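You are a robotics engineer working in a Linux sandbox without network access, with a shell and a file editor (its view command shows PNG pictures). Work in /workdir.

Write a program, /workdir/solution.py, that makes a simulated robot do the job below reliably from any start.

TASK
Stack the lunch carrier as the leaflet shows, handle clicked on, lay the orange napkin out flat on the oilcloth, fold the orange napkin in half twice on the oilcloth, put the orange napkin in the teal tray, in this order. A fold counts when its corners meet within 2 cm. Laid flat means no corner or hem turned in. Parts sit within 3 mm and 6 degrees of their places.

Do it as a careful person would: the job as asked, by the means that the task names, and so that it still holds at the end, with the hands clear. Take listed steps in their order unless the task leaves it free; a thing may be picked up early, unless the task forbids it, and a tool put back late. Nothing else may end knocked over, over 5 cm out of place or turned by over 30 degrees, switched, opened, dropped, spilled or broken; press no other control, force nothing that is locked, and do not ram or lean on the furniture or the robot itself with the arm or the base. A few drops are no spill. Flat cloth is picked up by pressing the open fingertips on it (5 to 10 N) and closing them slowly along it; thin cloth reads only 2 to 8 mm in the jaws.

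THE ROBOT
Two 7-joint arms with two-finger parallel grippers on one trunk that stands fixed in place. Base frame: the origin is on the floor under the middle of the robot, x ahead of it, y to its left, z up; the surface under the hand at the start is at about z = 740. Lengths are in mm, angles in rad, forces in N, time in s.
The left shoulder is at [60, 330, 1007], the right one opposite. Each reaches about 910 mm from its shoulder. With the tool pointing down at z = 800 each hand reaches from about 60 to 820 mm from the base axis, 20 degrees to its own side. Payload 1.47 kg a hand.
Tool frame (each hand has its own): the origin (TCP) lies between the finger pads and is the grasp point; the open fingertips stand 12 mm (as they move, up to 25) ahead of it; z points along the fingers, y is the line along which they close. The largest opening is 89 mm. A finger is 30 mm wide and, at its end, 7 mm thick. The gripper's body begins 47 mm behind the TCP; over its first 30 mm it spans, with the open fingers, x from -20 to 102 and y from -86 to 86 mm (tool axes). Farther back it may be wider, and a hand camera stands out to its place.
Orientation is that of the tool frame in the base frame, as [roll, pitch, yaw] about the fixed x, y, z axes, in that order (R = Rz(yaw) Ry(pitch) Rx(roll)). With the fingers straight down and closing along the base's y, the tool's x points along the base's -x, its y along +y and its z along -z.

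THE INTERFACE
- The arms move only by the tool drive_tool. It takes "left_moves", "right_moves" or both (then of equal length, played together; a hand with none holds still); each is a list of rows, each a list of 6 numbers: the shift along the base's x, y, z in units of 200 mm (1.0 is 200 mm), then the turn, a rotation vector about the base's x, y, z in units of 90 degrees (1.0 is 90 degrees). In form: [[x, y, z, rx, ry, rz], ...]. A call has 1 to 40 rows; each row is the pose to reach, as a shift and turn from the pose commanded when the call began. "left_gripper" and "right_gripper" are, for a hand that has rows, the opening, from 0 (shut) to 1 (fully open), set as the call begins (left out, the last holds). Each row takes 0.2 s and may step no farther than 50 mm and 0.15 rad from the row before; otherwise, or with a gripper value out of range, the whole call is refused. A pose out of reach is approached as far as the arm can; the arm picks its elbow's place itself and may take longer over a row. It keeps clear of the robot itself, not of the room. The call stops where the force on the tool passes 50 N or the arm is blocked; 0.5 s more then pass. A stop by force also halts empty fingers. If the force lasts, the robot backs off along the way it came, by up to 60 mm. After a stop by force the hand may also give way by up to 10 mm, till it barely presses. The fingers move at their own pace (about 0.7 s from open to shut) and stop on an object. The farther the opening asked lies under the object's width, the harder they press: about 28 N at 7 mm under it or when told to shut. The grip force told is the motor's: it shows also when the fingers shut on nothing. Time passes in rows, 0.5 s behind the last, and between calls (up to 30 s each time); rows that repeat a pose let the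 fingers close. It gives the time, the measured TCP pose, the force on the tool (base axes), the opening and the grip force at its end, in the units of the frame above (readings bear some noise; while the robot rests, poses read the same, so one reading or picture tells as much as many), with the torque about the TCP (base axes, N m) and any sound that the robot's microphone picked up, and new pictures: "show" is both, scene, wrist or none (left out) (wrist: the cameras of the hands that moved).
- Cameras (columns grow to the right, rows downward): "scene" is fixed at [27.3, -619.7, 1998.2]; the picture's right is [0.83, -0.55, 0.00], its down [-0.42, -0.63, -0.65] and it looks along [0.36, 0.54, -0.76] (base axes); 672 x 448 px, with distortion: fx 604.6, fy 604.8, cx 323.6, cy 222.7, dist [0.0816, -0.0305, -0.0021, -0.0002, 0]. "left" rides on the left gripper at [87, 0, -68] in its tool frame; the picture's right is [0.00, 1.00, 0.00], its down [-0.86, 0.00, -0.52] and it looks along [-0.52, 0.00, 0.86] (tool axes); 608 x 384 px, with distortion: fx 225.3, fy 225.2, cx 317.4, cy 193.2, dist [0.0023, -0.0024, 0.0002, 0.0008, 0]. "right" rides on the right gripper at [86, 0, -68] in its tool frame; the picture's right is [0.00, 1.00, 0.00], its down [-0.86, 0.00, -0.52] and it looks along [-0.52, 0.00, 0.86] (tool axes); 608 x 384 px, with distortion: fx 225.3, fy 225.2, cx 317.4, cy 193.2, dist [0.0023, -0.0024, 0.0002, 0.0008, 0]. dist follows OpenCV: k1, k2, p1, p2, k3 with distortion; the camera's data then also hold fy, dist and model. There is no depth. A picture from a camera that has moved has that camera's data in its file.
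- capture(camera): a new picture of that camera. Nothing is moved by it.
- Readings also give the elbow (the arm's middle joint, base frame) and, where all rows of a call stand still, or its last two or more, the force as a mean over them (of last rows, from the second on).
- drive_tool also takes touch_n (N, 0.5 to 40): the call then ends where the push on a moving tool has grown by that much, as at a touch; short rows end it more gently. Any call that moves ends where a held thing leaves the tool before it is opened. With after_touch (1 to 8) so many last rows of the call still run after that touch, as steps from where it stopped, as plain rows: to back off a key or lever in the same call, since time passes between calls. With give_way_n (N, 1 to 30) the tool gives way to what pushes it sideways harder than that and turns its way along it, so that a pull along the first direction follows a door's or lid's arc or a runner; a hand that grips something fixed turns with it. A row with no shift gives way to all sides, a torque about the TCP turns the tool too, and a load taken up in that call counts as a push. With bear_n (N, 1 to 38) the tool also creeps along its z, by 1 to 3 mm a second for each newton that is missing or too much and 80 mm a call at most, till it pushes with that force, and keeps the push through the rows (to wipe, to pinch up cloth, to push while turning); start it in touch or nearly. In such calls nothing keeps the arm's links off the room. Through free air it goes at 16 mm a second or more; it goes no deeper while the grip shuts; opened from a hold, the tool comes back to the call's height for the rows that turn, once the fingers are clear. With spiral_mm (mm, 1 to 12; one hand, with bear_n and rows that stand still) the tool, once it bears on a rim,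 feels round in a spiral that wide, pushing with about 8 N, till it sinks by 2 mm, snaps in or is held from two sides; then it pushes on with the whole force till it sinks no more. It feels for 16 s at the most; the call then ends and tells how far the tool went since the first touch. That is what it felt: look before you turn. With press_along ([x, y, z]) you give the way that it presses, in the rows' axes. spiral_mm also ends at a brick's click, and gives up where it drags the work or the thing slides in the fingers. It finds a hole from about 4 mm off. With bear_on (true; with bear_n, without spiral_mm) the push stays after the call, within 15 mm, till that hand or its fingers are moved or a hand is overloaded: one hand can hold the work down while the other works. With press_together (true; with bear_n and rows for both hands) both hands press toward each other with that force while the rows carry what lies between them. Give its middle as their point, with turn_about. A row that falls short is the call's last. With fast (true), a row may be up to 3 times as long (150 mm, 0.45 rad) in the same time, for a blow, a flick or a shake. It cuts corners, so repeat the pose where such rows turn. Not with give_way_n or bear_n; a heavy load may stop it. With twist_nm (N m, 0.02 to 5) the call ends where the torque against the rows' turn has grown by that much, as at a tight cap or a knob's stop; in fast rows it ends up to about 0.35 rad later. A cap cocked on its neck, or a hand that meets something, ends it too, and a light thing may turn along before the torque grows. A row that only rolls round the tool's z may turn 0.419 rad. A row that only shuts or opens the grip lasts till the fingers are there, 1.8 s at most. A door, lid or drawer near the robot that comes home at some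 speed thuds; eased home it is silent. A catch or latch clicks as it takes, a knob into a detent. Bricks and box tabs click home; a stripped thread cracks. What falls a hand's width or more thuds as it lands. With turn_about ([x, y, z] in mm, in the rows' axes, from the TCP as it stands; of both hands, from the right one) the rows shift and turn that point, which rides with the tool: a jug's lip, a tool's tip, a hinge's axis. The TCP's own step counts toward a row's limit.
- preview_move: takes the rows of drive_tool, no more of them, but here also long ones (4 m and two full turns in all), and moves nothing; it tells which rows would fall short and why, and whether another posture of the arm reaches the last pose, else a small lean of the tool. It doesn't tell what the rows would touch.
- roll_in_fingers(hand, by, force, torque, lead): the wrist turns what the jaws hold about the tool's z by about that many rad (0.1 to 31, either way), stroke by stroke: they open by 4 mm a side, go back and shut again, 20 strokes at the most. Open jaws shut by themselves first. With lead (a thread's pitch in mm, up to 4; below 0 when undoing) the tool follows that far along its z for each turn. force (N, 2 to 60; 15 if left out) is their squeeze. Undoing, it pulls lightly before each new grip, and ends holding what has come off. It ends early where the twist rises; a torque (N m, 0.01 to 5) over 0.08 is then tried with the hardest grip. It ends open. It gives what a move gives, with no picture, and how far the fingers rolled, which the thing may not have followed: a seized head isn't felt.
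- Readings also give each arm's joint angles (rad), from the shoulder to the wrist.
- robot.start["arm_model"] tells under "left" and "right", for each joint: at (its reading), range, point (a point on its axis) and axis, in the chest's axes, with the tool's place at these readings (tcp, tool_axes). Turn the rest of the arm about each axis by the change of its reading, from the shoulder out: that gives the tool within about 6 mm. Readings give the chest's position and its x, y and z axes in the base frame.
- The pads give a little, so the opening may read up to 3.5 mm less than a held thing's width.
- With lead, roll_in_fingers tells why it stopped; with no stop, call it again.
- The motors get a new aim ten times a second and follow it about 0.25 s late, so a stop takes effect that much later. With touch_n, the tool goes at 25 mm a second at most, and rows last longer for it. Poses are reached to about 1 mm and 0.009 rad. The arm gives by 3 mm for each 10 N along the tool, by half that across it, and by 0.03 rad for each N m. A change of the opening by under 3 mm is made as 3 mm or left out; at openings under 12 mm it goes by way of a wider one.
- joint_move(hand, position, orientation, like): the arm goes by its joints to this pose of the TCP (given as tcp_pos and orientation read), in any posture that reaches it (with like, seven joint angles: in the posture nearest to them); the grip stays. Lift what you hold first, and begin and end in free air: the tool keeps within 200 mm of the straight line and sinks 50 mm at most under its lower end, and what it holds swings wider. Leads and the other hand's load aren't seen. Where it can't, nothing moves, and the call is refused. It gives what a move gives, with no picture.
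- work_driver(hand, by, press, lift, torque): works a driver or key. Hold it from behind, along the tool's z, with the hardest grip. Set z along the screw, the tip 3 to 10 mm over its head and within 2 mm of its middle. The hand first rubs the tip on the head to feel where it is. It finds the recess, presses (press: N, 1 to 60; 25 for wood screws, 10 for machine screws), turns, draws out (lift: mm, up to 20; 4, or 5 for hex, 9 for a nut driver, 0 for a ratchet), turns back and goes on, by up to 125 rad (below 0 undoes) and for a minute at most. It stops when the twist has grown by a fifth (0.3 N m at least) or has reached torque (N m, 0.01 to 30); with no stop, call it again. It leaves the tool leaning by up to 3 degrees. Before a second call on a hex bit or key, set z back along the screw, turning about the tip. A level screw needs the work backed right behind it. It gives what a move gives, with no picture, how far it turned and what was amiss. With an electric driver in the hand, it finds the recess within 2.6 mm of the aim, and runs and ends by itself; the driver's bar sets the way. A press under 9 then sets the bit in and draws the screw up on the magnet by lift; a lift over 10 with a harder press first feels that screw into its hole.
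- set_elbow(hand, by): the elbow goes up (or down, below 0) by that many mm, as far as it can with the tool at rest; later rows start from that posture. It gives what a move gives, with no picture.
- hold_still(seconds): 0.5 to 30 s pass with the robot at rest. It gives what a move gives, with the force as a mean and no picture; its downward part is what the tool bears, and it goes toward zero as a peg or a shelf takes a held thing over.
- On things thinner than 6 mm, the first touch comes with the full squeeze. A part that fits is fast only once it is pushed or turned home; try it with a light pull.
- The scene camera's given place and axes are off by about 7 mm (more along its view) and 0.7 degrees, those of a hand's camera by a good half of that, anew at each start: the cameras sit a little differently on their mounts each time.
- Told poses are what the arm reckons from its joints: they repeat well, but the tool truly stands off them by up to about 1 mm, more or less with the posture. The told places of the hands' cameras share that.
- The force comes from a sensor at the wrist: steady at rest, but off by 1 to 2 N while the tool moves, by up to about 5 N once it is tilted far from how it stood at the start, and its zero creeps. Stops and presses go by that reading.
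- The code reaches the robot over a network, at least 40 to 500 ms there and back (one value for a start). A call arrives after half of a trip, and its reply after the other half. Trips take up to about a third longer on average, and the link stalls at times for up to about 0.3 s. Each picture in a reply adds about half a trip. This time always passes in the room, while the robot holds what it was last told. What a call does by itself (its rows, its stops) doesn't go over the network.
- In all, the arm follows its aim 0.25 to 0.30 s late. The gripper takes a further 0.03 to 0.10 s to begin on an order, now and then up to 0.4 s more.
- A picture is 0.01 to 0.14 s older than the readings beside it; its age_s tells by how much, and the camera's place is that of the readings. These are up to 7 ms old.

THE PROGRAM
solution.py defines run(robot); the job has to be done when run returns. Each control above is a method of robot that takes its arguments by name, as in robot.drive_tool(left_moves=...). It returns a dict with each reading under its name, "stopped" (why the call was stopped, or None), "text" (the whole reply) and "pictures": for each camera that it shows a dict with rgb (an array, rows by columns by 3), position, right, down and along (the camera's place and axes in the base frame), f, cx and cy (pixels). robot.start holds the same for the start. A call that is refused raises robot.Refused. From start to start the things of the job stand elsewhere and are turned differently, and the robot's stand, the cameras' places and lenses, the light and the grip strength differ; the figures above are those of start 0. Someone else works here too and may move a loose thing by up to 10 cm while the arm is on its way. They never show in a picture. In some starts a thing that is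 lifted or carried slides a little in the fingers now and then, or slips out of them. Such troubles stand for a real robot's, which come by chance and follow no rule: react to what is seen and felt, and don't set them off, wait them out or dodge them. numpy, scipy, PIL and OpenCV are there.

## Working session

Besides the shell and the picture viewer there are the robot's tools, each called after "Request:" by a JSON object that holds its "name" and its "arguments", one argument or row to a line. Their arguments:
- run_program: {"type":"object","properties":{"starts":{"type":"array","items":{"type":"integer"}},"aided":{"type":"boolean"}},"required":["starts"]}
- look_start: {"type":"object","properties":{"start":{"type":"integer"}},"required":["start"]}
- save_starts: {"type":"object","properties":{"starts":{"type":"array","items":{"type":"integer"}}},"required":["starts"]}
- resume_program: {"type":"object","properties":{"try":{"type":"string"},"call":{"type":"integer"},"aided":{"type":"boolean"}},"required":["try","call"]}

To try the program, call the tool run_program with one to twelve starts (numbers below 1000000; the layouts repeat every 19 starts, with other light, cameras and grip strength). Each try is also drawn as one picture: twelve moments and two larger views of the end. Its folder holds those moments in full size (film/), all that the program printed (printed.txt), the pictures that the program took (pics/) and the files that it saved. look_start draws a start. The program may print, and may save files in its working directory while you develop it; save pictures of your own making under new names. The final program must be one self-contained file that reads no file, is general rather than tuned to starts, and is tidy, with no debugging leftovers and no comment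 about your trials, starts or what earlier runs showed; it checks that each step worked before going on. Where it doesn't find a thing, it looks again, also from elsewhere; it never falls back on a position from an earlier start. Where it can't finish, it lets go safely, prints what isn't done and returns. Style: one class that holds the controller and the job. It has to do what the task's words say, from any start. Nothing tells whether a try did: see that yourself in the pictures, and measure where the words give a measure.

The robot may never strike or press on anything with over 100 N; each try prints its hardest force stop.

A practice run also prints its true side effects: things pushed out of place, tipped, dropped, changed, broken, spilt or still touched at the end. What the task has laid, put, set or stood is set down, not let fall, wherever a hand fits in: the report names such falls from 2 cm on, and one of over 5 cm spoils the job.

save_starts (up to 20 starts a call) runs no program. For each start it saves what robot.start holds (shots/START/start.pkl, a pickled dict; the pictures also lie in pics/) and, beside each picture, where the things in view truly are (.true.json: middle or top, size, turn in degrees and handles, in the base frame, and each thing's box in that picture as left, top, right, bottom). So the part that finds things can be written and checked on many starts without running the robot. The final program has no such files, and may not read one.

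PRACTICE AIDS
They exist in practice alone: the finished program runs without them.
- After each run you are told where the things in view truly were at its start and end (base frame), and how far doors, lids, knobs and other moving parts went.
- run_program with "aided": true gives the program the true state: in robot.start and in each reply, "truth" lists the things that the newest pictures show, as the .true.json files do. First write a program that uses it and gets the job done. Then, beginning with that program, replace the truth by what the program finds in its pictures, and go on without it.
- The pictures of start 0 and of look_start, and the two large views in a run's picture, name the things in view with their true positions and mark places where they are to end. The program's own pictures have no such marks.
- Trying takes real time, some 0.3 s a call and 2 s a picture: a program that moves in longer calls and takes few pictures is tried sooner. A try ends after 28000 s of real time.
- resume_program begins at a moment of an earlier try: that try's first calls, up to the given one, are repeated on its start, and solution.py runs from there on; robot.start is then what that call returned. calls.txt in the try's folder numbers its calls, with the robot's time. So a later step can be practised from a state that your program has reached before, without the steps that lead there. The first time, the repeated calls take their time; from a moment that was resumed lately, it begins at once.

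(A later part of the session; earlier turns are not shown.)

Request:
{"name": "run_program", "arguments": {
  "starts": [71,72,73,74,75,76,77,78,79,80,81,82],
  "aided": true
}}

```text
start 71: the program ran to its end; ended at 824 s after 429 calls; force stops 0; side effects: none; picture: runs/080_start71/film.png
truly, at the start (base frame, mm): lunch carrier middle [544.0, 36.0, 835.0], turned -88.0 degrees; red lunch pot middle [371.0, 106.0, 767.0], turned 73.0 degrees; yellow lunch pot middle [700.0, 39.0, 767.0], turned -86.0 degrees; carrier lid middle [470.0, -132.0, 754.0], turned -90.0 degrees; lunch spoon middle [683.0, -166.0, 746.0], turned 89.0 degrees; carrier handle middle [619.0, -109.0, 749.0], turned -4.0 degrees; orange napkin middle [479.0, 633.0, 758.0], its own corners [[508.0, 616.0, 741.0], [455.0, 499.0, 741.0], [506.0, 565.0, 757.0], [466.0, 785.0, 742.0]], 24% lying open; oilcloth top [540.0, 320.0, 740.0], turned -90.0 degrees; lunch tray top [690.0, 640.0, 744.0], turned -90.0 degrees; white stave middle [568.0, -423.0, 814.0], turned -90.0 degrees; blue stave middle [568.0, -345.0, 814.0], turned -90.0 degrees; red stave middle [614.0, -423.0, 814.0], turned -90.0 degrees; white stave middle [614.0, -345.0, 814.0], turned -90.0 degrees; red stave middle [568.0, -267.0, 814.0], turned -90.0 degrees; blue stave middle [660.0, -423.0, 814.0], turned -90.0 degrees; tension hoop middle [444.0, -334.0, 748.0], turned -60.0 degrees
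truly, at the end (base frame, mm): lunch carrier middle [543.0, 36.0, 835.0], turned -88.0 degrees; red lunch pot middle [558.0, 38.0, 815.0], turned 92.0 degrees; yellow lunch pot middle [559.0, 38.0, 863.0], turned -88.0 degrees; carrier lid middle [559.0, 38.0, 898.0], turned 21.0 degrees; lunch spoon middle [479.0, 34.0, 819.0], turned -87.0 degrees; carrier handle middle [560.0, 37.0, 932.0], turned 92.0 degrees; orange napkin middle [690.0, 637.0, 747.0], its own corners [[618.0, 565.0, 752.0], [618.0, 569.0, 750.0], [616.0, 564.0, 756.0], [631.0, 581.0, 747.0]], 25% lying open; oilcloth top [540.0, 320.0, 740.0], turned -90.0 degrees; lunch tray top [690.0, 640.0, 744.0], turned -90.0 degrees; white stave middle [568.0, -423.0, 814.0], turned -90.0 degrees; blue stave middle [568.0, -345.0, 814.0], turned -90.0 degrees; red stave middle [614.0, -423.0, 814.0], turned -90.0 degrees; tension hoop middle [444.0, -334.0, 748.0], turned -60.0 degrees; drum base middle [544.0, -595.0, 840.0], turned -90.0 degrees; white stave middle [614.0, -345.0, 814.0], turned -90.0 degrees; blue stave middle [660.0, -423.0, 814.0], turned -90.0 degrees
Done: the carrier is stacked, and the napkin lies folded in the tray.
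carrier@363 !the fingers didn't close on the yellow pot @3 rst:19 ond:24 ray:24

start 72: the program ran to its end; ended at 452 s after 306 calls; force stops 0; side effects: none; picture: runs/080_start72/film.png
truly, at the start (base frame, mm): lunch carrier middle [548.0, -80.0, 835.0], turned -90.0 degrees; red lunch pot middle [359.0, -23.0, 767.0], turned -129.0 degrees; yellow lunch pot middle [696.0, -57.0, 767.0], turned -90.0 degrees; carrier lid middle [470.0, -232.0, 754.0], turned -90.0 degrees; lunch spoon middle [692.0, -247.0, 746.0], turned 87.0 degrees; carrier handle middle [645.0, -197.0, 755.0], turned -3.0 degrees; orange napkin middle [481.0, 498.0, 765.0], its own corners [[514.0, 491.0, 740.0], [482.0, 388.0, 741.0], [532.0, 478.0, 745.0], [383.0, 575.0, 756.0]], 18% lying open; oilcloth top [540.0, 220.0, 740.0], turned -90.0 degrees; lunch tray top [690.0, 540.0, 744.0], turned -90.0 degrees; teal tray middle [690.0, 540.0, 755.0], turned -90.0 degrees; red stave middle [568.0, -367.0, 814.0], turned -90.0 degrees
truly, at the end (base frame, mm): lunch carrier middle [548.0, -80.0, 835.0], turned -90.0 degrees; red lunch pot middle [564.0, -80.0, 815.0], turned -90.0 degrees; yellow lunch pot middle [564.0, -80.0, 863.0], turned -90.0 degrees; carrier lid middle [565.0, -81.0, 898.0], turned -160.0 degrees; lunch spoon middle [692.0, -247.0, 746.0], turned 87.0 degrees; carrier handle middle [646.0, -195.0, 755.0], turned -4.0 degrees; orange napkin middle [481.0, 498.0, 765.0], its own corners [[514.0, 491.0, 740.0], [482.0, 388.0, 741.0], [532.0, 478.0, 745.0], [383.0, 575.0, 756.0]], 18% lying open; oilcloth top [540.0, 220.0, 740.0], turned -90.0 degrees; blue stave middle [568.0, -445.0, 814.0], turned -90.0 degrees; white stave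 middle [568.0, -523.0, 814.0], turned -90.0 degrees; red stave middle [568.0, -367.0, 814.0], turned -90.0 degrees; tension hoop middle [444.0, -434.0, 748.0], turned -60.0 degrees; white stave middle [614.0, -445.0, 814.0], turned -90.0 degrees; red stave middle [614.0, -523.0, 814.0], turned -90.0 degrees; blue stave middle [614.0, -367.0, 814.0], turned -90.0 degrees; red stave middle [660.0, -445.0, 814.0], turned -90.0 degrees
Not done: stacking the carrier and laying out, folding and putting away the napkin, as the handle isn't on the carrier.

start 73: the program ran to its end; ended at 724 s after 456 calls; force stops 0; side effects: none; picture: runs/080_start73/film.png
truly, at the start (base frame, mm): lunch carrier middle [555.0, -4.0, 835.0], turned 92.0 degrees; red lunch pot middle [381.0, -71.0, 767.0], turned -93.0 degrees; yellow lunch pot middle [702.0, -80.0, 767.0], turned -90.0 degrees; carrier lid middle [482.0, -228.0, 754.0], turned -93.0 degrees; lunch spoon middle [655.0, -247.0, 746.0], turned 93.0 degrees; carrier handle middle [681.0, -189.0, 755.0], turned -4.0 degrees; orange napkin middle [445.0, 478.0, 768.0], its own corners [[483.0, 483.0, 740.0], [475.0, 366.0, 741.0], [501.0, 477.0, 758.0], [398.0, 584.0, 754.0]], 18% lying open; oilcloth top [540.0, 220.0, 740.0], turned -90.0 degrees; lunch tray top [690.0, 540.0, 744.0], turned -90.0 degrees; teal tray middle [690.0, 540.0, 755.0], turned -90.0 degrees
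truly, at the end (base frame, mm): lunch carrier middle [555.0, -3.0, 835.0], turned 92.0 degrees; red lunch pot middle [537.0, -2.0, 815.0], turned -88.0 degrees; yellow lunch pot middle [537.0, -2.0, 863.0], turned -88.0 degrees; carrier lid middle [537.0, -1.0, 898.0], turned 18.0 degrees; lunch spoon middle [617.0, 0.0, 819.0], turned 92.0 degrees; carrier handle middle [538.0, -4.0, 932.0], turned 92.0 degrees; orange napkin middle [683.0, 533.0, 747.0], its own corners [[606.0, 460.0, 747.0], [605.0, 459.0, 746.0], [608.0, 460.0, 745.0], [671.0, 522.0, 744.0]], 26% lying open; oilcloth top [540.0, 220.0, 740.0], turned -90.0 degrees; lunch tray top [690.0, 540.0, 744.0], turned -90.0 degrees; blue stave middle [568.0, -445.0, 814.0], turned -90.0 degrees; white stave middle [568.0, -523.0, 814.0], turned -90.0 degrees; tension hoop middle [444.0, -434.0, 748.0], turned -60.0 degrees; red stave middle [568.0, -367.0, 814.0], turned -90.0 degrees; red stave middle [614.0, -523.0, 814.0], turned -90.0 degrees; blue stave middle [614.0, -367.0, 814.0], turned -90.0 degrees; red stave middle [660.0, -445.0, 814.0], turned -90.0 degrees
Done: the carrier is stacked, and the napkin lies folded in the tray.
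carrier@269 !the right arm was stopped: stopped in row 5 (right hand): th @5 rst:3 ond:6 ray:91

start 74: the program ran to its end; ended at 664 s after 418 calls; force stops 0; side effects: none; picture: runs/080_start74/film.png
truly, at the start (base frame, mm): lunch carrier middle [548.0, -30.0, 835.0], turned -90.0 degrees; red lunch pot middle [389.0, -2.0, 767.0], turned -97.0 degrees; yellow lunch pot middle [697.0, -9.0, 767.0], turned -89.0 degrees; carrier lid middle [470.0, -182.0, 754.0], turned -90.0 degrees; lunch spoon middle [637.0, -213.0, 746.0], turned 90.0 degrees; carrier handle middle [630.0, -146.0, 749.0], turned 175.0 degrees; orange napkin middle [491.0, 612.0, 763.0], its own corners [[542.0, 596.0, 745.0], [505.0, 504.0, 741.0], [467.0, 588.0, 794.0], [411.0, 747.0, 754.0]], 25% lying open; oilcloth top [540.0, 270.0, 740.0], turned -90.0 degrees; lunch tray top [690.0, 590.0, 744.0], turned -90.0 degrees; red stave middle [568.0, -317.0, 814.0], turned -90.0 degrees; blue stave middle [614.0, -317.0, 814.0], turned -90.0 degrees
truly, at the end (base frame, mm): lunch carrier middle [548.0, -30.0, 835.0], turned -91.0 degrees; red lunch pot middle [564.0, -29.0, 815.0], turned -91.0 degrees; lunch spoon middle [485.0, -29.0, 819.0], turned -91.0 degrees; orange napkin middle [684.0, 587.0, 747.0], its own corners [[612.0, 512.0, 745.0], [613.0, 511.0, 746.0], [612.0, 510.0, 747.0], [618.0, 513.0, 748.0]], 26% lying open; oilcloth top [540.0, 270.0, 740.0], turned -90.0 degrees; lunch tray top [690.0, 590.0, 744.0], turned -90.0 degrees; white stave middle [568.0, -473.0, 814.0], turned -90.0 degrees; blue stave middle [568.0, -395.0, 814.0], turned -90.0 degrees; tension hoop middle [444.0, -384.0, 748.0], turned -60.0 degrees; red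 stave middle [568.0, -317.0, 814.0], turned -90.0 degrees; drum base middle [544.0, -645.0, 840.0], turned -90.0 degrees; stave board middle [615.0, -395.0, 750.0], turned -90.0 degrees; teal tray middle [690.0, 590.0, 755.0], turned -90.0 degrees
Done: the carrier is stacked, and the napkin lies folded in the tray.
carrier@259 @3 rst:4 ond:7 ray:7!

start 75: the program ran to its end; ended at 963 s after 520 calls; force stops 0; side effects: none; picture: runs/080_start75/film.png
truly, at the start (base frame, mm): lunch carrier middle [553.0, 35.0, 835.0], turned -86.0 degrees; red lunch pot middle [384.0, 33.0, 767.0], turned 97.0 degrees; yellow lunch pot middle [702.0, 20.0, 767.0], turned -90.0 degrees; carrier lid middle [470.0, -132.0, 754.0], turned -90.0 degrees; lunch spoon middle [687.0, -188.0, 746.0], turned 90.0 degrees; carrier handle middle [677.0, -97.0, 755.0], turned 2.0 degrees; orange napkin middle [471.0, 623.0, 762.0], its own corners [[508.0, 606.0, 740.0], [462.0, 505.0, 741.0], [526.0, 584.0, 764.0], [439.0, 769.0, 769.0]], 20% lying open; oilcloth top [540.0, 320.0, 740.0], turned -90.0 degrees; lunch tray top [690.0, 640.0, 744.0], turned -90.0 degrees; white stave middle [568.0, -423.0, 814.0], turned -90.0 degrees; blue stave middle [568.0, -345.0, 814.0], turned -90.0 degrees; red stave middle [614.0, -423.0, 814.0], turned -90.0 degrees; white stave middle [614.0, -345.0, 814.0], turned -90.0 degrees; red stave middle [568.0, -267.0, 814.0], turned -90.0 degrees; blue stave middle [660.0, -423.0, 814.0], turned -90.0 degrees; tension hoop middle [444.0, -333.0, 748.0], turned -60.0 degrees
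truly, at the end (base frame, mm): lunch carrier middle [553.0, 33.0, 835.0], turned -86.0 degrees; red lunch pot middle [569.0, 33.0, 815.0], turned 93.0 degrees; yellow lunch pot middle [569.0, 33.0, 863.0], turned -86.0 degrees; carrier lid middle [569.0, 33.0, 898.0], turned 19.0 degrees; lunch spoon middle [490.0, 28.0, 819.0], turned -86.0 degrees; carrier handle middle [570.0, 34.0, 932.0], turned 94.0 degrees; orange napkin middle [684.0, 642.0, 747.0], its own corners [[608.0, 564.0, 749.0], [620.0, 563.0, 754.0], [607.0, 577.0, 745.0], [607.0, 575.0, 745.0]], 27% lying open; oilcloth top [540.0, 320.0, 740.0], turned -90.0 degrees; lunch tray top [690.0, 640.0, 744.0], turned -90.0 degrees; white stave middle [568.0, -423.0, 814.0], turned -90.0 degrees; blue stave middle [568.0, -345.0, 814.0], turned -90.0 degrees; red stave middle [614.0, -423.0, 814.0], turned -90.0 degrees; tension hoop middle [444.0, -333.0, 748.0], turned -60.0 degrees; drum base middle [544.0, -595.0, 840.0], turned -90.0 degrees; white stave middle [614.0, -345.0, 814.0], turned -90.0 degrees; blue stave middle [660.0, -423.0, 814.0], turned -90.0 degrees
Done: the carrier is stacked, and the napkin lies folded in the tray.
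carrier@383 !the right arm was stopped: stopped in row 4 (right hand): th !the right arm was stopped: stopped in row 4 (right hand): th @6 rst:6 ond:17 ray:21

start 76: the program ran to its end; ended at 625 s after 369 calls; force stops 0; side effects: none; picture: runs/080_start76/film.png
truly, at the start (base frame, mm): lunch carrier middle [547.0, 21.0, 835.0], turned -1.0 degrees; red lunch pot middle [388.0, -11.0, 767.0], turned -90.0 degrees; yellow lunch pot middle [702.0, -30.0, 767.0], turned -90.0 degrees; carrier lid middle [474.0, -176.0, 754.0], turned -88.0 degrees; lunch spoon middle [685.0, -219.0, 746.0], turned 101.0 degrees; carrier handle middle [666.0, -143.0, 755.0], turned -5.0 degrees; orange napkin middle [507.0, 633.0, 763.0], its own corners [[549.0, 615.0, 741.0], [503.0, 523.0, 741.0], [532.0, 637.0, 816.0], [439.0, 764.0, 764.0]], 21% lying open; oilcloth top [540.0, 270.0, 740.0], turned -90.0 degrees; lunch tray top [690.0, 590.0, 744.0], turned -90.0 degrees; red stave middle [568.0, -317.0, 814.0], turned -90.0 degrees; blue stave middle [614.0, -317.0, 814.0], turned -90.0 degrees; white stave middle [660.0, -317.0, 814.0], turned -90.0 degrees
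truly, at the end (base frame, mm): lunch carrier middle [547.0, 22.0, 835.0], turned -2.0 degrees; red lunch pot middle [549.0, 39.0, 815.0], turned -2.0 degrees; yellow lunch pot middle [549.0, 39.0, 863.0], turned -2.0 degrees; carrier lid middle [549.0, 40.0, 898.0], turned -71.0 degrees; lunch spoon middle [412.0, 196.0, 746.0], turned -173.0 degrees; carrier handle middle [548.0, 39.0, 932.0], turned -2.0 degrees; orange napkin middle [507.0, 633.0, 763.0], its own corners [[549.0, 615.0, 741.0], [503.0, 523.0, 741.0], [532.0, 637.0, 816.0], [439.0, 764.0, 764.0]], 21% lying open; oilcloth top [540.0, 270.0, 740.0], turned -90.0 degrees; lunch tray top [690.0, 590.0, 744.0], turned -90.0 degrees; white stave middle [568.0, -473.0, 814.0], turned -90.0 degrees; blue stave middle [568.0, -395.0, 814.0], turned -90.0 degrees; tension hoop middle [444.0, -384.0, 748.0], turned -60.0 degrees; white stave middle [614.0, -395.0, 814.0], turned -90.0 degrees; red stave middle [568.0, -317.0, 814.0], turned -90.0 degrees; blue stave middle [660.0, -473.0, 814.0], turned -90.0 degrees; blue stave middle [614.0, -317.0, 814.0], turned -90.0 degrees
Not done: stacking the carrier and laying out, folding and putting away the napkin, as the spoon isn't in its socket.

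start 77: the program ran to its end; ended at 1090 s after 664 calls; force stops 0; side effects: none; picture: runs/080_start77/film.png
truly, at the start (base frame, mm): lunch carrier middle [545.0, 29.0, 835.0], turned -93.0 degrees; red lunch pot middle [378.0, 47.0, 767.0], turned -92.0 degrees; yellow lunch pot middle [700.0, 17.0, 767.0], turned -92.0 degrees; carrier lid middle [470.0, -132.0, 754.0], turned -90.0 degrees; lunch spoon middle [680.0, -181.0, 746.0], turned 93.0 degrees; carrier handle middle [658.0, -105.0, 755.0], turned -3.0 degrees; orange napkin middle [426.0, 572.0, 770.0], its own corners [[468.0, 579.0, 741.0], [480.0, 473.0, 741.0], [489.0, 542.0, 762.0], [381.0, 664.0, 742.0]], 16% lying open; oilcloth top [540.0, 320.0, 740.0], turned -90.0 degrees; lunch tray top [690.0, 640.0, 744.0], turned -90.0 degrees; red stave middle [568.0, -267.0, 814.0], turned -90.0 degrees; blue stave middle [614.0, -267.0, 814.0], turned -90.0 degrees; white stave middle [660.0, -267.0, 814.0], turned -90.0 degrees
truly, at the end (base frame, mm): lunch carrier middle [544.0, 29.0, 835.0], turned -93.0 degrees; red lunch pot middle [561.0, 29.0, 815.0], turned -93.0 degrees; yellow lunch pot middle [560.0, 28.0, 863.0], turned -93.0 degrees; carrier lid middle [561.0, 29.0, 898.0], turned 17.0 degrees; lunch spoon middle [481.0, 31.0, 819.0], turned -92.0 degrees; carrier handle middle [561.0, 28.0, 932.0], turned 87.0 degrees; orange napkin middle [684.0, 639.0, 747.0], its own corners [[618.0, 562.0, 748.0], [609.0, 572.0, 745.0], [602.0, 568.0, 746.0], [621.0, 560.0, 746.0]], 27% lying open; oilcloth top [540.0, 320.0, 740.0], turned -90.0 degrees; lunch tray top [690.0, 640.0, 744.0], turned -90.0 degrees; white stave middle [568.0, -423.0, 814.0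], turned -90.0 degrees; blue stave middle [568.0, -345.0, 814.0], turned -90.0 degrees; red stave middle [614.0, -423.0, 814.0], turned -90.0 degrees; tension hoop middle [444.0, -334.0, 748.0], turned -60.0 degrees; drum base middle [544.0, -595.0, 840.0], turned -90.0 degrees; white stave middle [614.0, -345.0, 814.0], turned -90.0 degrees; blue stave middle [660.0, -423.0, 814.0], turned -90.0 degrees
Done: the carrier is stacked, and the napkin lies folded in the tray.
carrier@272 !the fingers met something over the red pot @13 rst:10 ond:17 ray:21!

start 78: the program ran to its end; ended at 1169 s after 597 calls; force stops 0; side effects: none; picture: runs/080_start78/film.png
truly, at the start (base frame, mm): lunch carrier middle [544.0, 35.0, 835.0], turned -94.0 degrees; red lunch pot middle [380.0, 101.0, 767.0], turned -84.0 degrees; yellow lunch pot middle [699.0, 38.0, 767.0], turned -87.0 degrees; carrier lid middle [480.0, -123.0, 754.0], turned -91.0 degrees; lunch spoon middle [637.0, -163.0, 746.0], turned 90.0 degrees; carrier handle middle [698.0, -118.0, 755.0], turned 1.0 degrees; orange napkin middle [401.0, 645.0, 765.0], its own corners [[435.0, 631.0, 740.0], [373.0, 534.0, 741.0], [441.0, 580.0, 765.0], [362.0, 763.0, 744.0]], 18% lying open; oilcloth top [540.0, 320.0, 740.0], turned -90.0 degrees; lunch tray top [690.0, 640.0, 744.0], turned -90.0 degrees; white stave middle [568.0, -423.0, 814.0], turned -90.0 degrees; blue stave middle [568.0, -345.0, 814.0], turned -90.0 degrees; red stave middle [614.0, -423.0, 814.0], turned -90.0 degrees; white stave middle [614.0, -345.0, 814.0], turned -90.0 degrees; red stave middle [568.0, -267.0, 814.0], turned -90.0 degrees; tension hoop middle [444.0, -333.0, 748.0], turned -60.0 degrees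; blue stave middle [660.0, -423.0, 814.0], turned -90.0 degrees
truly, at the end (base frame, mm): lunch carrier middle [544.0, 36.0, 835.0], turned -94.0 degrees; red lunch pot middle [559.0, 37.0, 815.0], turned -94.0 degrees; yellow lunch pot middle [560.0, 36.0, 863.0], turned -93.0 degrees; carrier lid middle [561.0, 37.0, 898.0], turned 16.0 degrees; lunch spoon middle [480.0, 40.0, 819.0], turned -94.0 degrees; carrier handle middle [561.0, 35.0, 932.0], turned 86.0 degrees; orange napkin middle [683.0, 643.0, 747.0], its own corners [[603.0, 571.0, 745.0], [613.0, 568.0, 751.0], [601.0, 582.0, 745.0], [602.0, 579.0, 745.0]], 26% lying open; oilcloth top [540.0, 320.0, 740.0], turned -90.0 degrees; lunch tray top [690.0, 640.0, 744.0], turned -90.0 degrees; white stave middle [568.0, -423.0, 814.0], turned -90.0 degrees; blue stave middle [568.0, -345.0, 814.0], turned -90.0 degrees; red stave middle [614.0, -423.0, 814.0], turned -90.0 degrees; tension hoop middle [444.0, -333.0, 748.0], turned -60.0 degrees; drum base middle [544.0, -595.0, 840.0], turned -90.0 degrees; white stave middle [614.0, -345.0, 814.0], turned -90.0 degrees; blue stave middle [660.0, -423.0, 814.0], turned -90.0 degrees
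Done: the carrier is stacked, and the napkin lies folded in the tray.
carrier@303 @12 rst:10 ond:16 ray:19

start 79: the program ran to its end; ended at 814 s after 485 calls; force stops 0; side effects: none; picture: runs/080_start79/film.png
truly, at the start (base frame, mm): lunch carrier middle [553.0, 26.0, 835.0], turned -94.0 degrees; red lunch pot middle [391.0, 54.0, 767.0], turned -91.0 degrees; yellow lunch pot middle [702.0, 20.0, 767.0], turned -90.0 degrees; carrier lid middle [470.0, -132.0, 754.0], turned -90.0 degrees; lunch spoon middle [637.0, -163.0, 746.0], turned 90.0 degrees; carrier handle middle [678.0, -116.0, 755.0], turned 4.0 degrees; orange napkin middle [420.0, 675.0, 764.0], its own corners [[457.0, 668.0, 740.0], [424.0, 562.0, 741.0], [458.0, 679.0, 787.0], [386.0, 810.0, 743.0]], 20% lying open; oilcloth top [540.0, 320.0, 740.0], turned -90.0 degrees; lunch tray top [690.0, 640.0, 744.0], turned -90.0 degrees; white stave middle [568.0, -423.0, 814.0], turned -90.0 degrees; blue stave middle [568.0, -345.0, 814.0], turned -90.0 degrees; red stave middle [614.0, -423.0, 814.0], turned -90.0 degrees; white stave middle [614.0, -345.0, 814.0], turned -90.0 degrees; red stave middle [568.0, -267.0, 814.0], turned -90.0 degrees; blue stave middle [660.0, -423.0, 814.0], turned -90.0 degrees; tension hoop middle [444.0, -333.0, 748.0], turned -60.0 degrees
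truly, at the end (base frame, mm): lunch carrier middle [553.0, 27.0, 835.0], turned -94.0 degrees; red lunch pot middle [569.0, 27.0, 815.0], turned -94.0 degrees; yellow lunch pot middle [569.0, 27.0, 863.0], turned -94.0 degrees; carrier lid middle [570.0, 28.0, 898.0], turned 16.0 degrees; lunch spoon middle [490.0, 31.0, 819.0], turned -94.0 degrees; carrier handle middle [570.0, 26.0, 932.0], turned 86.0 degrees; orange napkin middle [688.0, 637.0, 747.0], its own corners [[606.0, 573.0, 745.0], [608.0, 570.0, 750.0], [607.0, 568.0, 751.0], [613.0, 566.0, 750.0]], 26% lying open; oilcloth top [540.0, 320.0, 740.0], turned -90.0 degrees; lunch tray top [690.0, 640.0, 744.0], turned -90.0 degrees; white stave middle [568.0, -423.0, 814.0], turned -90.0 degrees; blue stave middle [568.0, -345.0, 814.0], turned -90.0 degrees; red stave middle [614.0, -423.0, 814.0], turned -90.0 degrees; tension hoop middle [444.0, -333.0, 748.0], turned -60.0 degrees; drum base middle [544.0, -595.0, 840.0], turned -90.0 degrees; white stave middle [614.0, -345.0, 814.0], turned -90.0 degrees; blue stave middle [660.0, -423.0, 814.0], turned -90.0 degrees
Done: the carrier is stacked, and the napkin lies folded in the tray.
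carrier@262 @7 rst:19 ond:7 ray:11

start 80: the program ran to its end; ended at 840 s after 533 calls; force stops 0; side effects: none; picture: runs/080_start80/film.png
truly, at the start (base frame, mm): lunch carrier middle [547.0, 31.0, 835.0], turned -96.0 degrees; red lunch pot middle [376.0, 29.0, 767.0], turned -92.0 degrees; yellow lunch pot middle [702.0, 20.0, 767.0], turned -90.0 degrees; carrier lid middle [470.0, -132.0, 754.0], turned -90.0 degrees; lunch spoon middle [673.0, -182.0, 746.0], turned 102.0 degrees; carrier handle middle [659.0, -102.0, 755.0], turned 8.0 degrees; orange napkin middle [486.0, 619.0, 764.0], its own corners [[518.0, 609.0, 741.0], [483.0, 515.0, 741.0], [524.0, 585.0, 763.0], [422.0, 743.0, 743.0]], 20% lying open; oilcloth top [540.0, 320.0, 740.0], turned -90.0 degrees; lunch tray top [690.0, 640.0, 744.0], turned -90.0 degrees; white stave middle [568.0, -423.0, 814.0], turned -90.0 degrees; blue stave middle [568.0, -345.0, 814.0], turned -90.0 degrees; red stave middle [614.0, -423.0, 814.0], turned -90.0 degrees; white stave middle [614.0, -345.0, 814.0], turned -90.0 degrees; red stave middle [568.0, -267.0, 814.0], turned -90.0 degrees; tension hoop middle [444.0, -334.0, 748.0], turned -60.0 degrees; blue stave middle [660.0, -423.0, 814.0], turned -90.0 degrees
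truly, at the end (base frame, mm): lunch carrier middle [547.0, 35.0, 835.0], turned -97.0 degrees; red lunch pot middle [563.0, 34.0, 815.0], turned -97.0 degrees; yellow lunch pot middle [564.0, 34.0, 863.0], turned -97.0 degrees; carrier lid middle [564.0, 35.0, 898.0], turned 9.0 degrees; lunch spoon middle [484.0, 43.0, 819.0], turned -97.0 degrees; carrier handle middle [564.0, 33.0, 932.0], turned 83.0 degrees; orange napkin middle [683.0, 640.0, 747.0], its own corners [[607.0, 570.0, 746.0], [605.0, 568.0, 747.0], [608.0, 567.0, 748.0], [609.0, 571.0, 745.0]], 26% lying open; oilcloth top [540.0, 320.0, 740.0], turned -90.0 degrees; lunch tray top [690.0, 640.0, 744.0], turned -90.0 degrees; white stave middle [568.0, -423.0, 814.0], turned -90.0 degrees; blue stave middle [568.0, -345.0, 814.0], turned -90.0 degrees; red stave middle [614.0, -423.0, 814.0], turned -90.0 degrees; tension hoop middle [444.0, -334.0, 748.0], turned -60.0 degrees; drum base middle [544.0, -595.0, 840.0], turned -90.0 degrees; white stave middle [614.0, -345.0, 814.0], turned -90.0 degrees; blue stave middle [660.0, -423.0, 814.0], turned -90.0 degrees
Done: the carrier is stacked, and the napkin lies folded in the tray.
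carrier@343 !the right arm was stopped: stopped in row 6 (right hand): th !the fingers didn't close on the handle @6 rst:4 ond:5 ray:5

start 81: the program ran to its end; ended at 1153 s after 722 calls; force stops 0; side effects: none; picture: runs/080_start81/film.png
truly, at the start (base frame, mm): lunch carrier middle [548.0, 20.0, 835.0], turned -90.0 degrees; red lunch pot middle [392.0, 101.0, 767.0], turned -98.0 degrees; yellow lunch pot middle [695.0, 65.0, 767.0], turned -90.0 degrees; carrier lid middle [470.0, -132.0, 754.0], turned -90.0 degrees; lunch spoon middle [659.0, -163.0, 746.0], turned 90.0 degrees; carrier handle middle [673.0, -96.0, 755.0], turned -2.0 degrees; orange napkin middle [444.0, 621.0, 766.0], its own corners [[482.0, 629.0, 741.0], [464.0, 523.0, 741.0], [489.0, 564.0, 778.0], [406.0, 643.0, 742.0]], 17% lying open; oilcloth top [540.0, 320.0, 740.0], turned -90.0 degrees; lunch tray top [690.0, 640.0, 744.0], turned -90.0 degrees; red stave middle [568.0, -267.0, 814.0], turned -90.0 degrees; blue stave middle [614.0, -267.0, 814.0], turned -90.0 degrees; white stave middle [660.0, -267.0, 814.0], turned -90.0 degrees
truly, at the end (base frame, mm): lunch carrier middle [551.0, 22.0, 835.0], turned -91.0 degrees; red lunch pot middle [568.0, 21.0, 815.0], turned -91.0 degrees; yellow lunch pot middle [568.0, 21.0, 863.0], turned -91.0 degrees; carrier lid middle [568.0, 21.0, 898.0], turned 19.0 degrees; lunch spoon middle [488.0, 22.0, 819.0], turned -91.0 degrees; carrier handle middle [568.0, 21.0, 932.0], turned 89.0 degrees; orange napkin middle [686.0, 636.0, 748.0], its own corners [[613.0, 564.0, 761.0], [618.0, 568.0, 757.0], [608.0, 572.0, 749.0], [627.0, 564.0, 762.0]], 26% lying open; oilcloth top [540.0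, 320.0, 740.0], turned -90.0 degrees; lunch tray top [690.0, 640.0, 744.0], turned -90.0 degrees; white stave middle [568.0, -423.0, 814.0], turned -90.0 degrees; blue stave middle [568.0, -345.0, 814.0], turned -90.0 degrees; red stave middle [614.0, -423.0, 814.0], turned -90.0 degrees; tension hoop middle [444.0, -334.0, 748.0], turned -60.0 degrees; drum base middle [544.0, -595.0, 840.0], turned -90.0 degrees; white stave middle [614.0, -345.0, 814.0], turned -90.0 degrees; blue stave middle [660.0, -423.0, 814.0], turned -90.0 degrees
Done: the carrier is stacked, and the napkin lies folded in the tray.
carrier@361 !the fingers didn't close on the red pot !the handle doesn't go down onto the carrier @13 rst:23 ond:30 ray:24

start 82: the program ran to its end; ended at 838 s after 437 calls; force stops 0; side effects: none; picture: runs/080_start82/film.png
truly, at the start (base frame, mm): lunch carrier middle [548.0, -13.0, 835.0], turned -88.0 degrees; red lunch pot middle [391.0, -13.0, 767.0], turned -91.0 degrees; yellow lunch pot middle [700.0, -21.0, 767.0], turned -85.0 degrees; carrier lid middle [385.0, -178.0, 754.0], turned -93.0 degrees; lunch spoon middle [677.0, -214.0, 746.0], turned 94.0 degrees; carrier handle middle [663.0, -146.0, 755.0], turned 8.0 degrees; orange napkin middle [472.0, 577.0, 762.0], its own corners [[507.0, 579.0, 741.0], [477.0, 460.0, 741.0], [522.0, 566.0, 766.0], [403.0, 708.0, 754.0]], 20% lying open; oilcloth top [540.0, 270.0, 740.0], turned -90.0 degrees; lunch tray top [690.0, 590.0, 744.0], turned -90.0 degrees; red stave middle [568.0, -317.0, 814.0], turned -90.0 degrees; blue stave middle [614.0, -317.0, 814.0], turned -90.0 degrees; teal tray middle [690.0, 590.0, 755.0], turned -90.0 degrees
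truly, at the end (base frame, mm): lunch carrier middle [547.0, -12.0, 835.0], turned -88.0 degrees; red lunch pot middle [563.0, -11.0, 815.0], turned -88.0 degrees; yellow lunch pot middle [564.0, -11.0, 863.0], turned -88.0 degrees; carrier lid middle [564.0, -11.0, 898.0], turned -160.0 degrees; lunch spoon middle [484.0, -15.0, 819.0], turned -88.0 degrees; carrier handle middle [564.0, -12.0, 932.0], turned 92.0 degrees; orange napkin middle [685.0, 583.0, 747.0], its own corners [[608.0, 515.0, 745.0], [612.0, 511.0, 747.0], [607.0, 510.0, 750.0], [618.0, 509.0, 749.0]], 27% lying open; oilcloth top [540.0, 270.0, 740.0], turned -90.0 degrees; lunch tray top [690.0, 590.0, 744.0], turned -90.0 degrees; white stave middle [568.0, -473.0, 814.0], turned -90.0 degrees; blue stave middle [568.0, -395.0, 814.0], turned -90.0 degrees; red stave middle [614.0, -473.0, 814.0], turned -90.0 degrees; tension hoop middle [444.0, -383.0, 748.0], turned -60.0 degrees; white stave middle [614.0, -395.0, 814.0], turned -90.0 degrees; red stave middle [568.0, -317.0, 814.0], turned -90.0 degrees; blue stave middle [660.0, -473.0, 814.0], turned -90.0 degrees
Done: the carrier is stacked, and the napkin lies folded in the tray.
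carrier@311 @4 rst:7 ond:10 ray:12!
```

```bash
cd /workdir; cp src/*.py bak/src_077/; grep -h "preview\|rearrange\|TROUBLE\|out of reach" runs/080_start72/log.txt | cut -c1-260; t=$(grep -m1 TROUBLE runs/080_start72/log.txt | sed 's/\[\([0-9]*\).*/\1/'); W=170 ./lg 080_start72 $((t-62)) $((t+10)) | grep -v "park/\|travel/rise\|look_at/travel"
```

```text
[172] TROUBLE the handle isn't in the fingers as it should be
[232] TROUBLE the handle isn't in the fingers as it should be
[292] TROUBLE the handle isn't in the fingers as it should be
[350] TROUBLE the handle isn't in the fingers as it should be
[412] TROUBLE the handle isn't in the fingers as it should be
[452]    rearrange right [ 0.6 -0.5 -0.8  2.2 -0.3  1.3 -0.1] [-0.  -0.3 -0.3  2.2 -0.1  1.3 -0.3] None err 1
[111] put_on/lower r 8 [521.6 -47.2 895.3] F [-0.1 -0.3 -2.1] gap 5.2 {'touch_n': 4} STOP the force on the tool changed by as much as was asked; the
[113] let_go/set_gap r 2 [521.6 -47.1 895.4] F [0. 0. -0.2] gap 24.0
[114] put_on/let_go r 3 [521. -47.5 955.3] F [0.2 0. -0.2] gap 24.0
[118] LOOK 018 right glance/<genexpr>/look_at
[118] spot carrier True [563.7 -79.6 740.1] 90.0 [0. 0. 1.]
[120] LOOK 019 right glance/<genexpr>/look_at
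[120] spot lid True [470.4 -231.6 740. ] 0.0 [-0. 0. 1.]
[123] take/travel r 11 [470.5 -231.7 888.2] F [-0.2 0.1 -0.1] gap 44.0
[123] LOOK 020 right attempt/put_lid/take
[123] track lid True [469.5 -231.6 740. ] 0.0 support 0.95 seen 60/60
[123] spot carrier False
[125] put_lid/take r 5 [469.6 -231.8 808.3] F [0.2 0.3 0.3] gap 44.0
[127] put_lid/take r 2 [469.6 -232. 778.2] F [0.3 -0.1 0. ] gap 44.0 {'touch_n': 6}
[128] take/set_gap r 2 [469.5 -232.1 778.1] F [0.2 -0.3 0.1] gap 22.0
[130] put_lid/take r 2 [469.4 -232.4 793. ] F [0. 0. -0.9] gap 22.0
[135] line_up/travel r 13 [563.6 -80.3 980.4] F [-0.3 -0.2 -0.9] gap 22.0
[135] LOOK 021 right put_lid/put_on/line_up
[135] gauge lid [-0.4 -0.4 -0. ] [-0.1 0.3 0. ] support 0.89
[135] track carrier True [563.6 -79.7 740.1] 89.9 support 0.95 seen 74/176
[136] put_on/lower r 2 [563.2 -80.1 952.6] F [0.3 -0.3 -0.7] gap 22.0
[138] put_on/lower r 4 [563.6 -80.1 937.8] F [0. 0.2 -0.7] gap 22.0
[139] put_on/lower r 3 [563.9 -80.6 922.4] F [0.1 0. 0. ] gap 22.0 {'touch_n': 4} STOP the force on the tool changed by as much as was asked; the
[141] let_go/set_gap r 2 [563.9 -80.7 922.3] F [0. 0. -0.1] gap 43.6
[142] put_on/let_go r 3 [563.8 -80.3 981.4] F [0. -0.2 -0.1] gap 43.6
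[147] LOOK 022 right glance/<genexpr>/look_at
[147] spot carrier True [563.9 -80.6 739.9] 89.9 [0. 0. 1.]
[149] LOOK 023 right glance/<genexpr>/look_at
[149] spot handle True [645.8 -221.3 749. ] -2.6 [0. 1. 0.]
[152] take/travel r 9 [680.4 -200.7 876.7] F [0.1 0. -0.1] gap 30.0
[152] LOOK 024 right attempt/put_handle/take
[152] track handle False [645.8 -221.3 749. ] -2.6 support 0.02 seen 64/80
[152] spot handle True [638.5 -218.8 749. ] -3.1 [0.1 1. 0. ]
[152] spot carrier False
[154] put_handle/take r 5 [673.5 -198. 796.6] F [-0.1 -0.2 0. ] gap 30.0
[156] put_handle/take r 2 [673.4 -197.9 766.7] F [0. -0.1 0.1] gap 30.0 {'touch_n': 6}
[157] take/set_gap r 2 [673.4 -197.9 766.8] F [0. -0.1 0.2] gap 17.6
[158] put_handle/take r 2 [673.7 -196.9 781.7] F [-0.1 0.1 -0.7] gap 17.6
[167] line_up/travel r 28 [545.4 -114.1 965.8] F [0.1 -0.3 1.5] gap 17.6
[167] LOOK 025 right put_handle/put_on/line_up
[172] gauge_handle/travel l 15 [519.2 -80.9 1109.6] F [0. 0.4 -0.2] gap 0.0
[172] LOOK 026 left line_up/<lambda>/gauge_handle
[172] gauge handle [0. 0. 0.] [0. 0. 0.] support 0.09
[172] TROUBLE the handle isn't in the fingers as it should be
[177] clear_for/park l 15 [419.9 480.2 1025. ] F [0. 0.3 -0.5] gap 0.0
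```

```bash
cd /workdir && grep -h "preview\|rearrange\|TROUBLE\|out of reach" runs/080_start76/log.txt | cut -c1-330
```

```text
[273]    preview False  left hand would fall short: row 25 (row 25: joint 7 at its end (1 is at the shoulder); short by 0.0 mm and 0.07 rad; another posture of the arm reaches the last pose)
[273]    preview False  left hand would fall short: row 24 (row 24: joint 7 at its end (1 is at the shoulder); short by 2.0 mm and 0.052 rad; another posture of the arm reaches the last pose)
[277]    preview False  left hand would fall short: row 25 (row 25: joint 7 at its end (1 is at the shoulder); short by 0.0 mm and 0.07 rad; another posture of the arm reaches the last pose)
[277]    preview False  left hand would fall short: row 24 (row 24: joint 7 at its end (1 is at the shoulder); short by 7.0 mm and 0.052 rad; another posture of the arm reaches the last pose)
[277] TROUBLE the left arm can't get where it should
[353]    rearrange right [-2.6  0.4  2.4  2.2 -0.3  1.3 -0.1] [-0.  -0.3 -0.3  2.2 -0.1  1.3 -0.3] None err 1
[353]    preview False  left hand would fall short: row 25 (row 25: joint 7 at its end (1 is at the shoulder); short by 0.0 mm and 0.07 rad; another posture of the arm reaches the last pose)
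[353]    preview False  left hand would fall short: row 24 (row 24: joint 7 at its end (1 is at the shoulder); short by 3.0 mm and 0.07 rad; another posture of the arm reaches the last pose)
[358]    preview False  left hand would fall short: row 25 (row 25: joint 7 at its end (1 is at the shoulder); short by 0.0 mm and 0.07 rad; another posture of the arm reaches the last pose)
[358]    preview False  left hand would fall short: row 24 (row 24: joint 7 at its end (1 is at the shoulder); short by 8.0 mm and 0.052 rad; another posture of the arm reaches the last pose)
[358] TROUBLE the left arm can't get where it should
[433]    rearrange right [-2.4  0.6  2.2  2.2 -0.4  1.4 -0. ] [-0.  -0.3 -0.3  2.2 -0.1  1.3 -0.3] None err 1
[433]    preview False  left hand would fall short: row 25 (row 25: joint 7 at its end (1 is at the shoulder); short by 1.0 mm and 0.07 rad; another posture of the arm reaches the last pose)
[433]    preview False  left hand would fall short: row 24 (row 24: joint 7 at its end (1 is at the shoulder); short by 3.0 mm and 0.052 rad; another posture of the arm reaches the last pose)
[437]    preview False  left hand would fall short: row 25 (row 25: joint 7 at its end (1 is at the shoulder); short by 1.0 mm and 0.07 rad; another posture of the arm reaches the last pose)
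[437]    preview False  left hand would fall short: row 24 (row 24: joint 7 at its end (1 is at the shoulder); short by 7.0 mm and 0.035 rad; another posture of the arm reaches the last pose)
[437] TROUBLE the left arm can't get where it should
[513]    rearrange right [-2.4  0.6  2.2  2.2 -0.5  1.4  0. ] [-0.  -0.3 -0.3  2.2 -0.1  1.3 -0.3] None err 0
[513]    preview False  left hand would fall short: row 25 (row 25: joint 7 at its end (1 is at the shoulder); short by 0.0 mm and 0.07 rad; another posture of the arm reaches the last pose)
[513]    preview False  left hand would fall short: row 24 (row 24: joint 7 at its end (1 is at the shoulder); short by 3.0 mm and 0.07 rad; another posture of the arm reaches the last pose)
[517]    preview False  left hand would fall short: row 25 (row 25: joint 7 at its end (1 is at the shoulder); short by 0.0 mm and 0.07 rad; another posture of the arm reaches the last pose)
[517]    preview False  left hand would fall short: row 24 (row 24: joint 7 at its end (1 is at the shoulder); short by 8.0 mm and 0.052 rad; another posture of the arm reaches the last pose)
[517] TROUBLE the left arm can't get where it should
[596]    rearrange right [-2.4  0.5  2.2  2.2 -0.4  1.4 -0. ] [-0.  -0.3 -0.3  2.2 -0.1  1.3 -0.3] None err 1
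[596]    preview False  left hand would fall short: row 25 (row 25: joint 7 at its end (1 is at the shoulder); short by 1.0 mm and 0.07 rad; another posture of the arm reaches the last pose)
[596]    preview False  left hand would fall short: row 25 (row 25: joint 7 at its end (1 is at the shoulder); short by 2.0 mm and 0.052 rad; another posture of the arm reaches the last pose)
[600]    preview False  left hand would fall short: row 25 (row 25: joint 7 at its end (1 is at the shoulder); short by 1.0 mm and 0.07 rad; another posture of the arm reaches the last pose)
[600]    preview False  left hand would fall short: row 25 (row 25: joint 7 at its end (1 is at the shoulder); short by 6.0 mm and 0.035 rad; another posture of the arm reaches the last pose)
[600] TROUBLE the left arm can't get where it should
```

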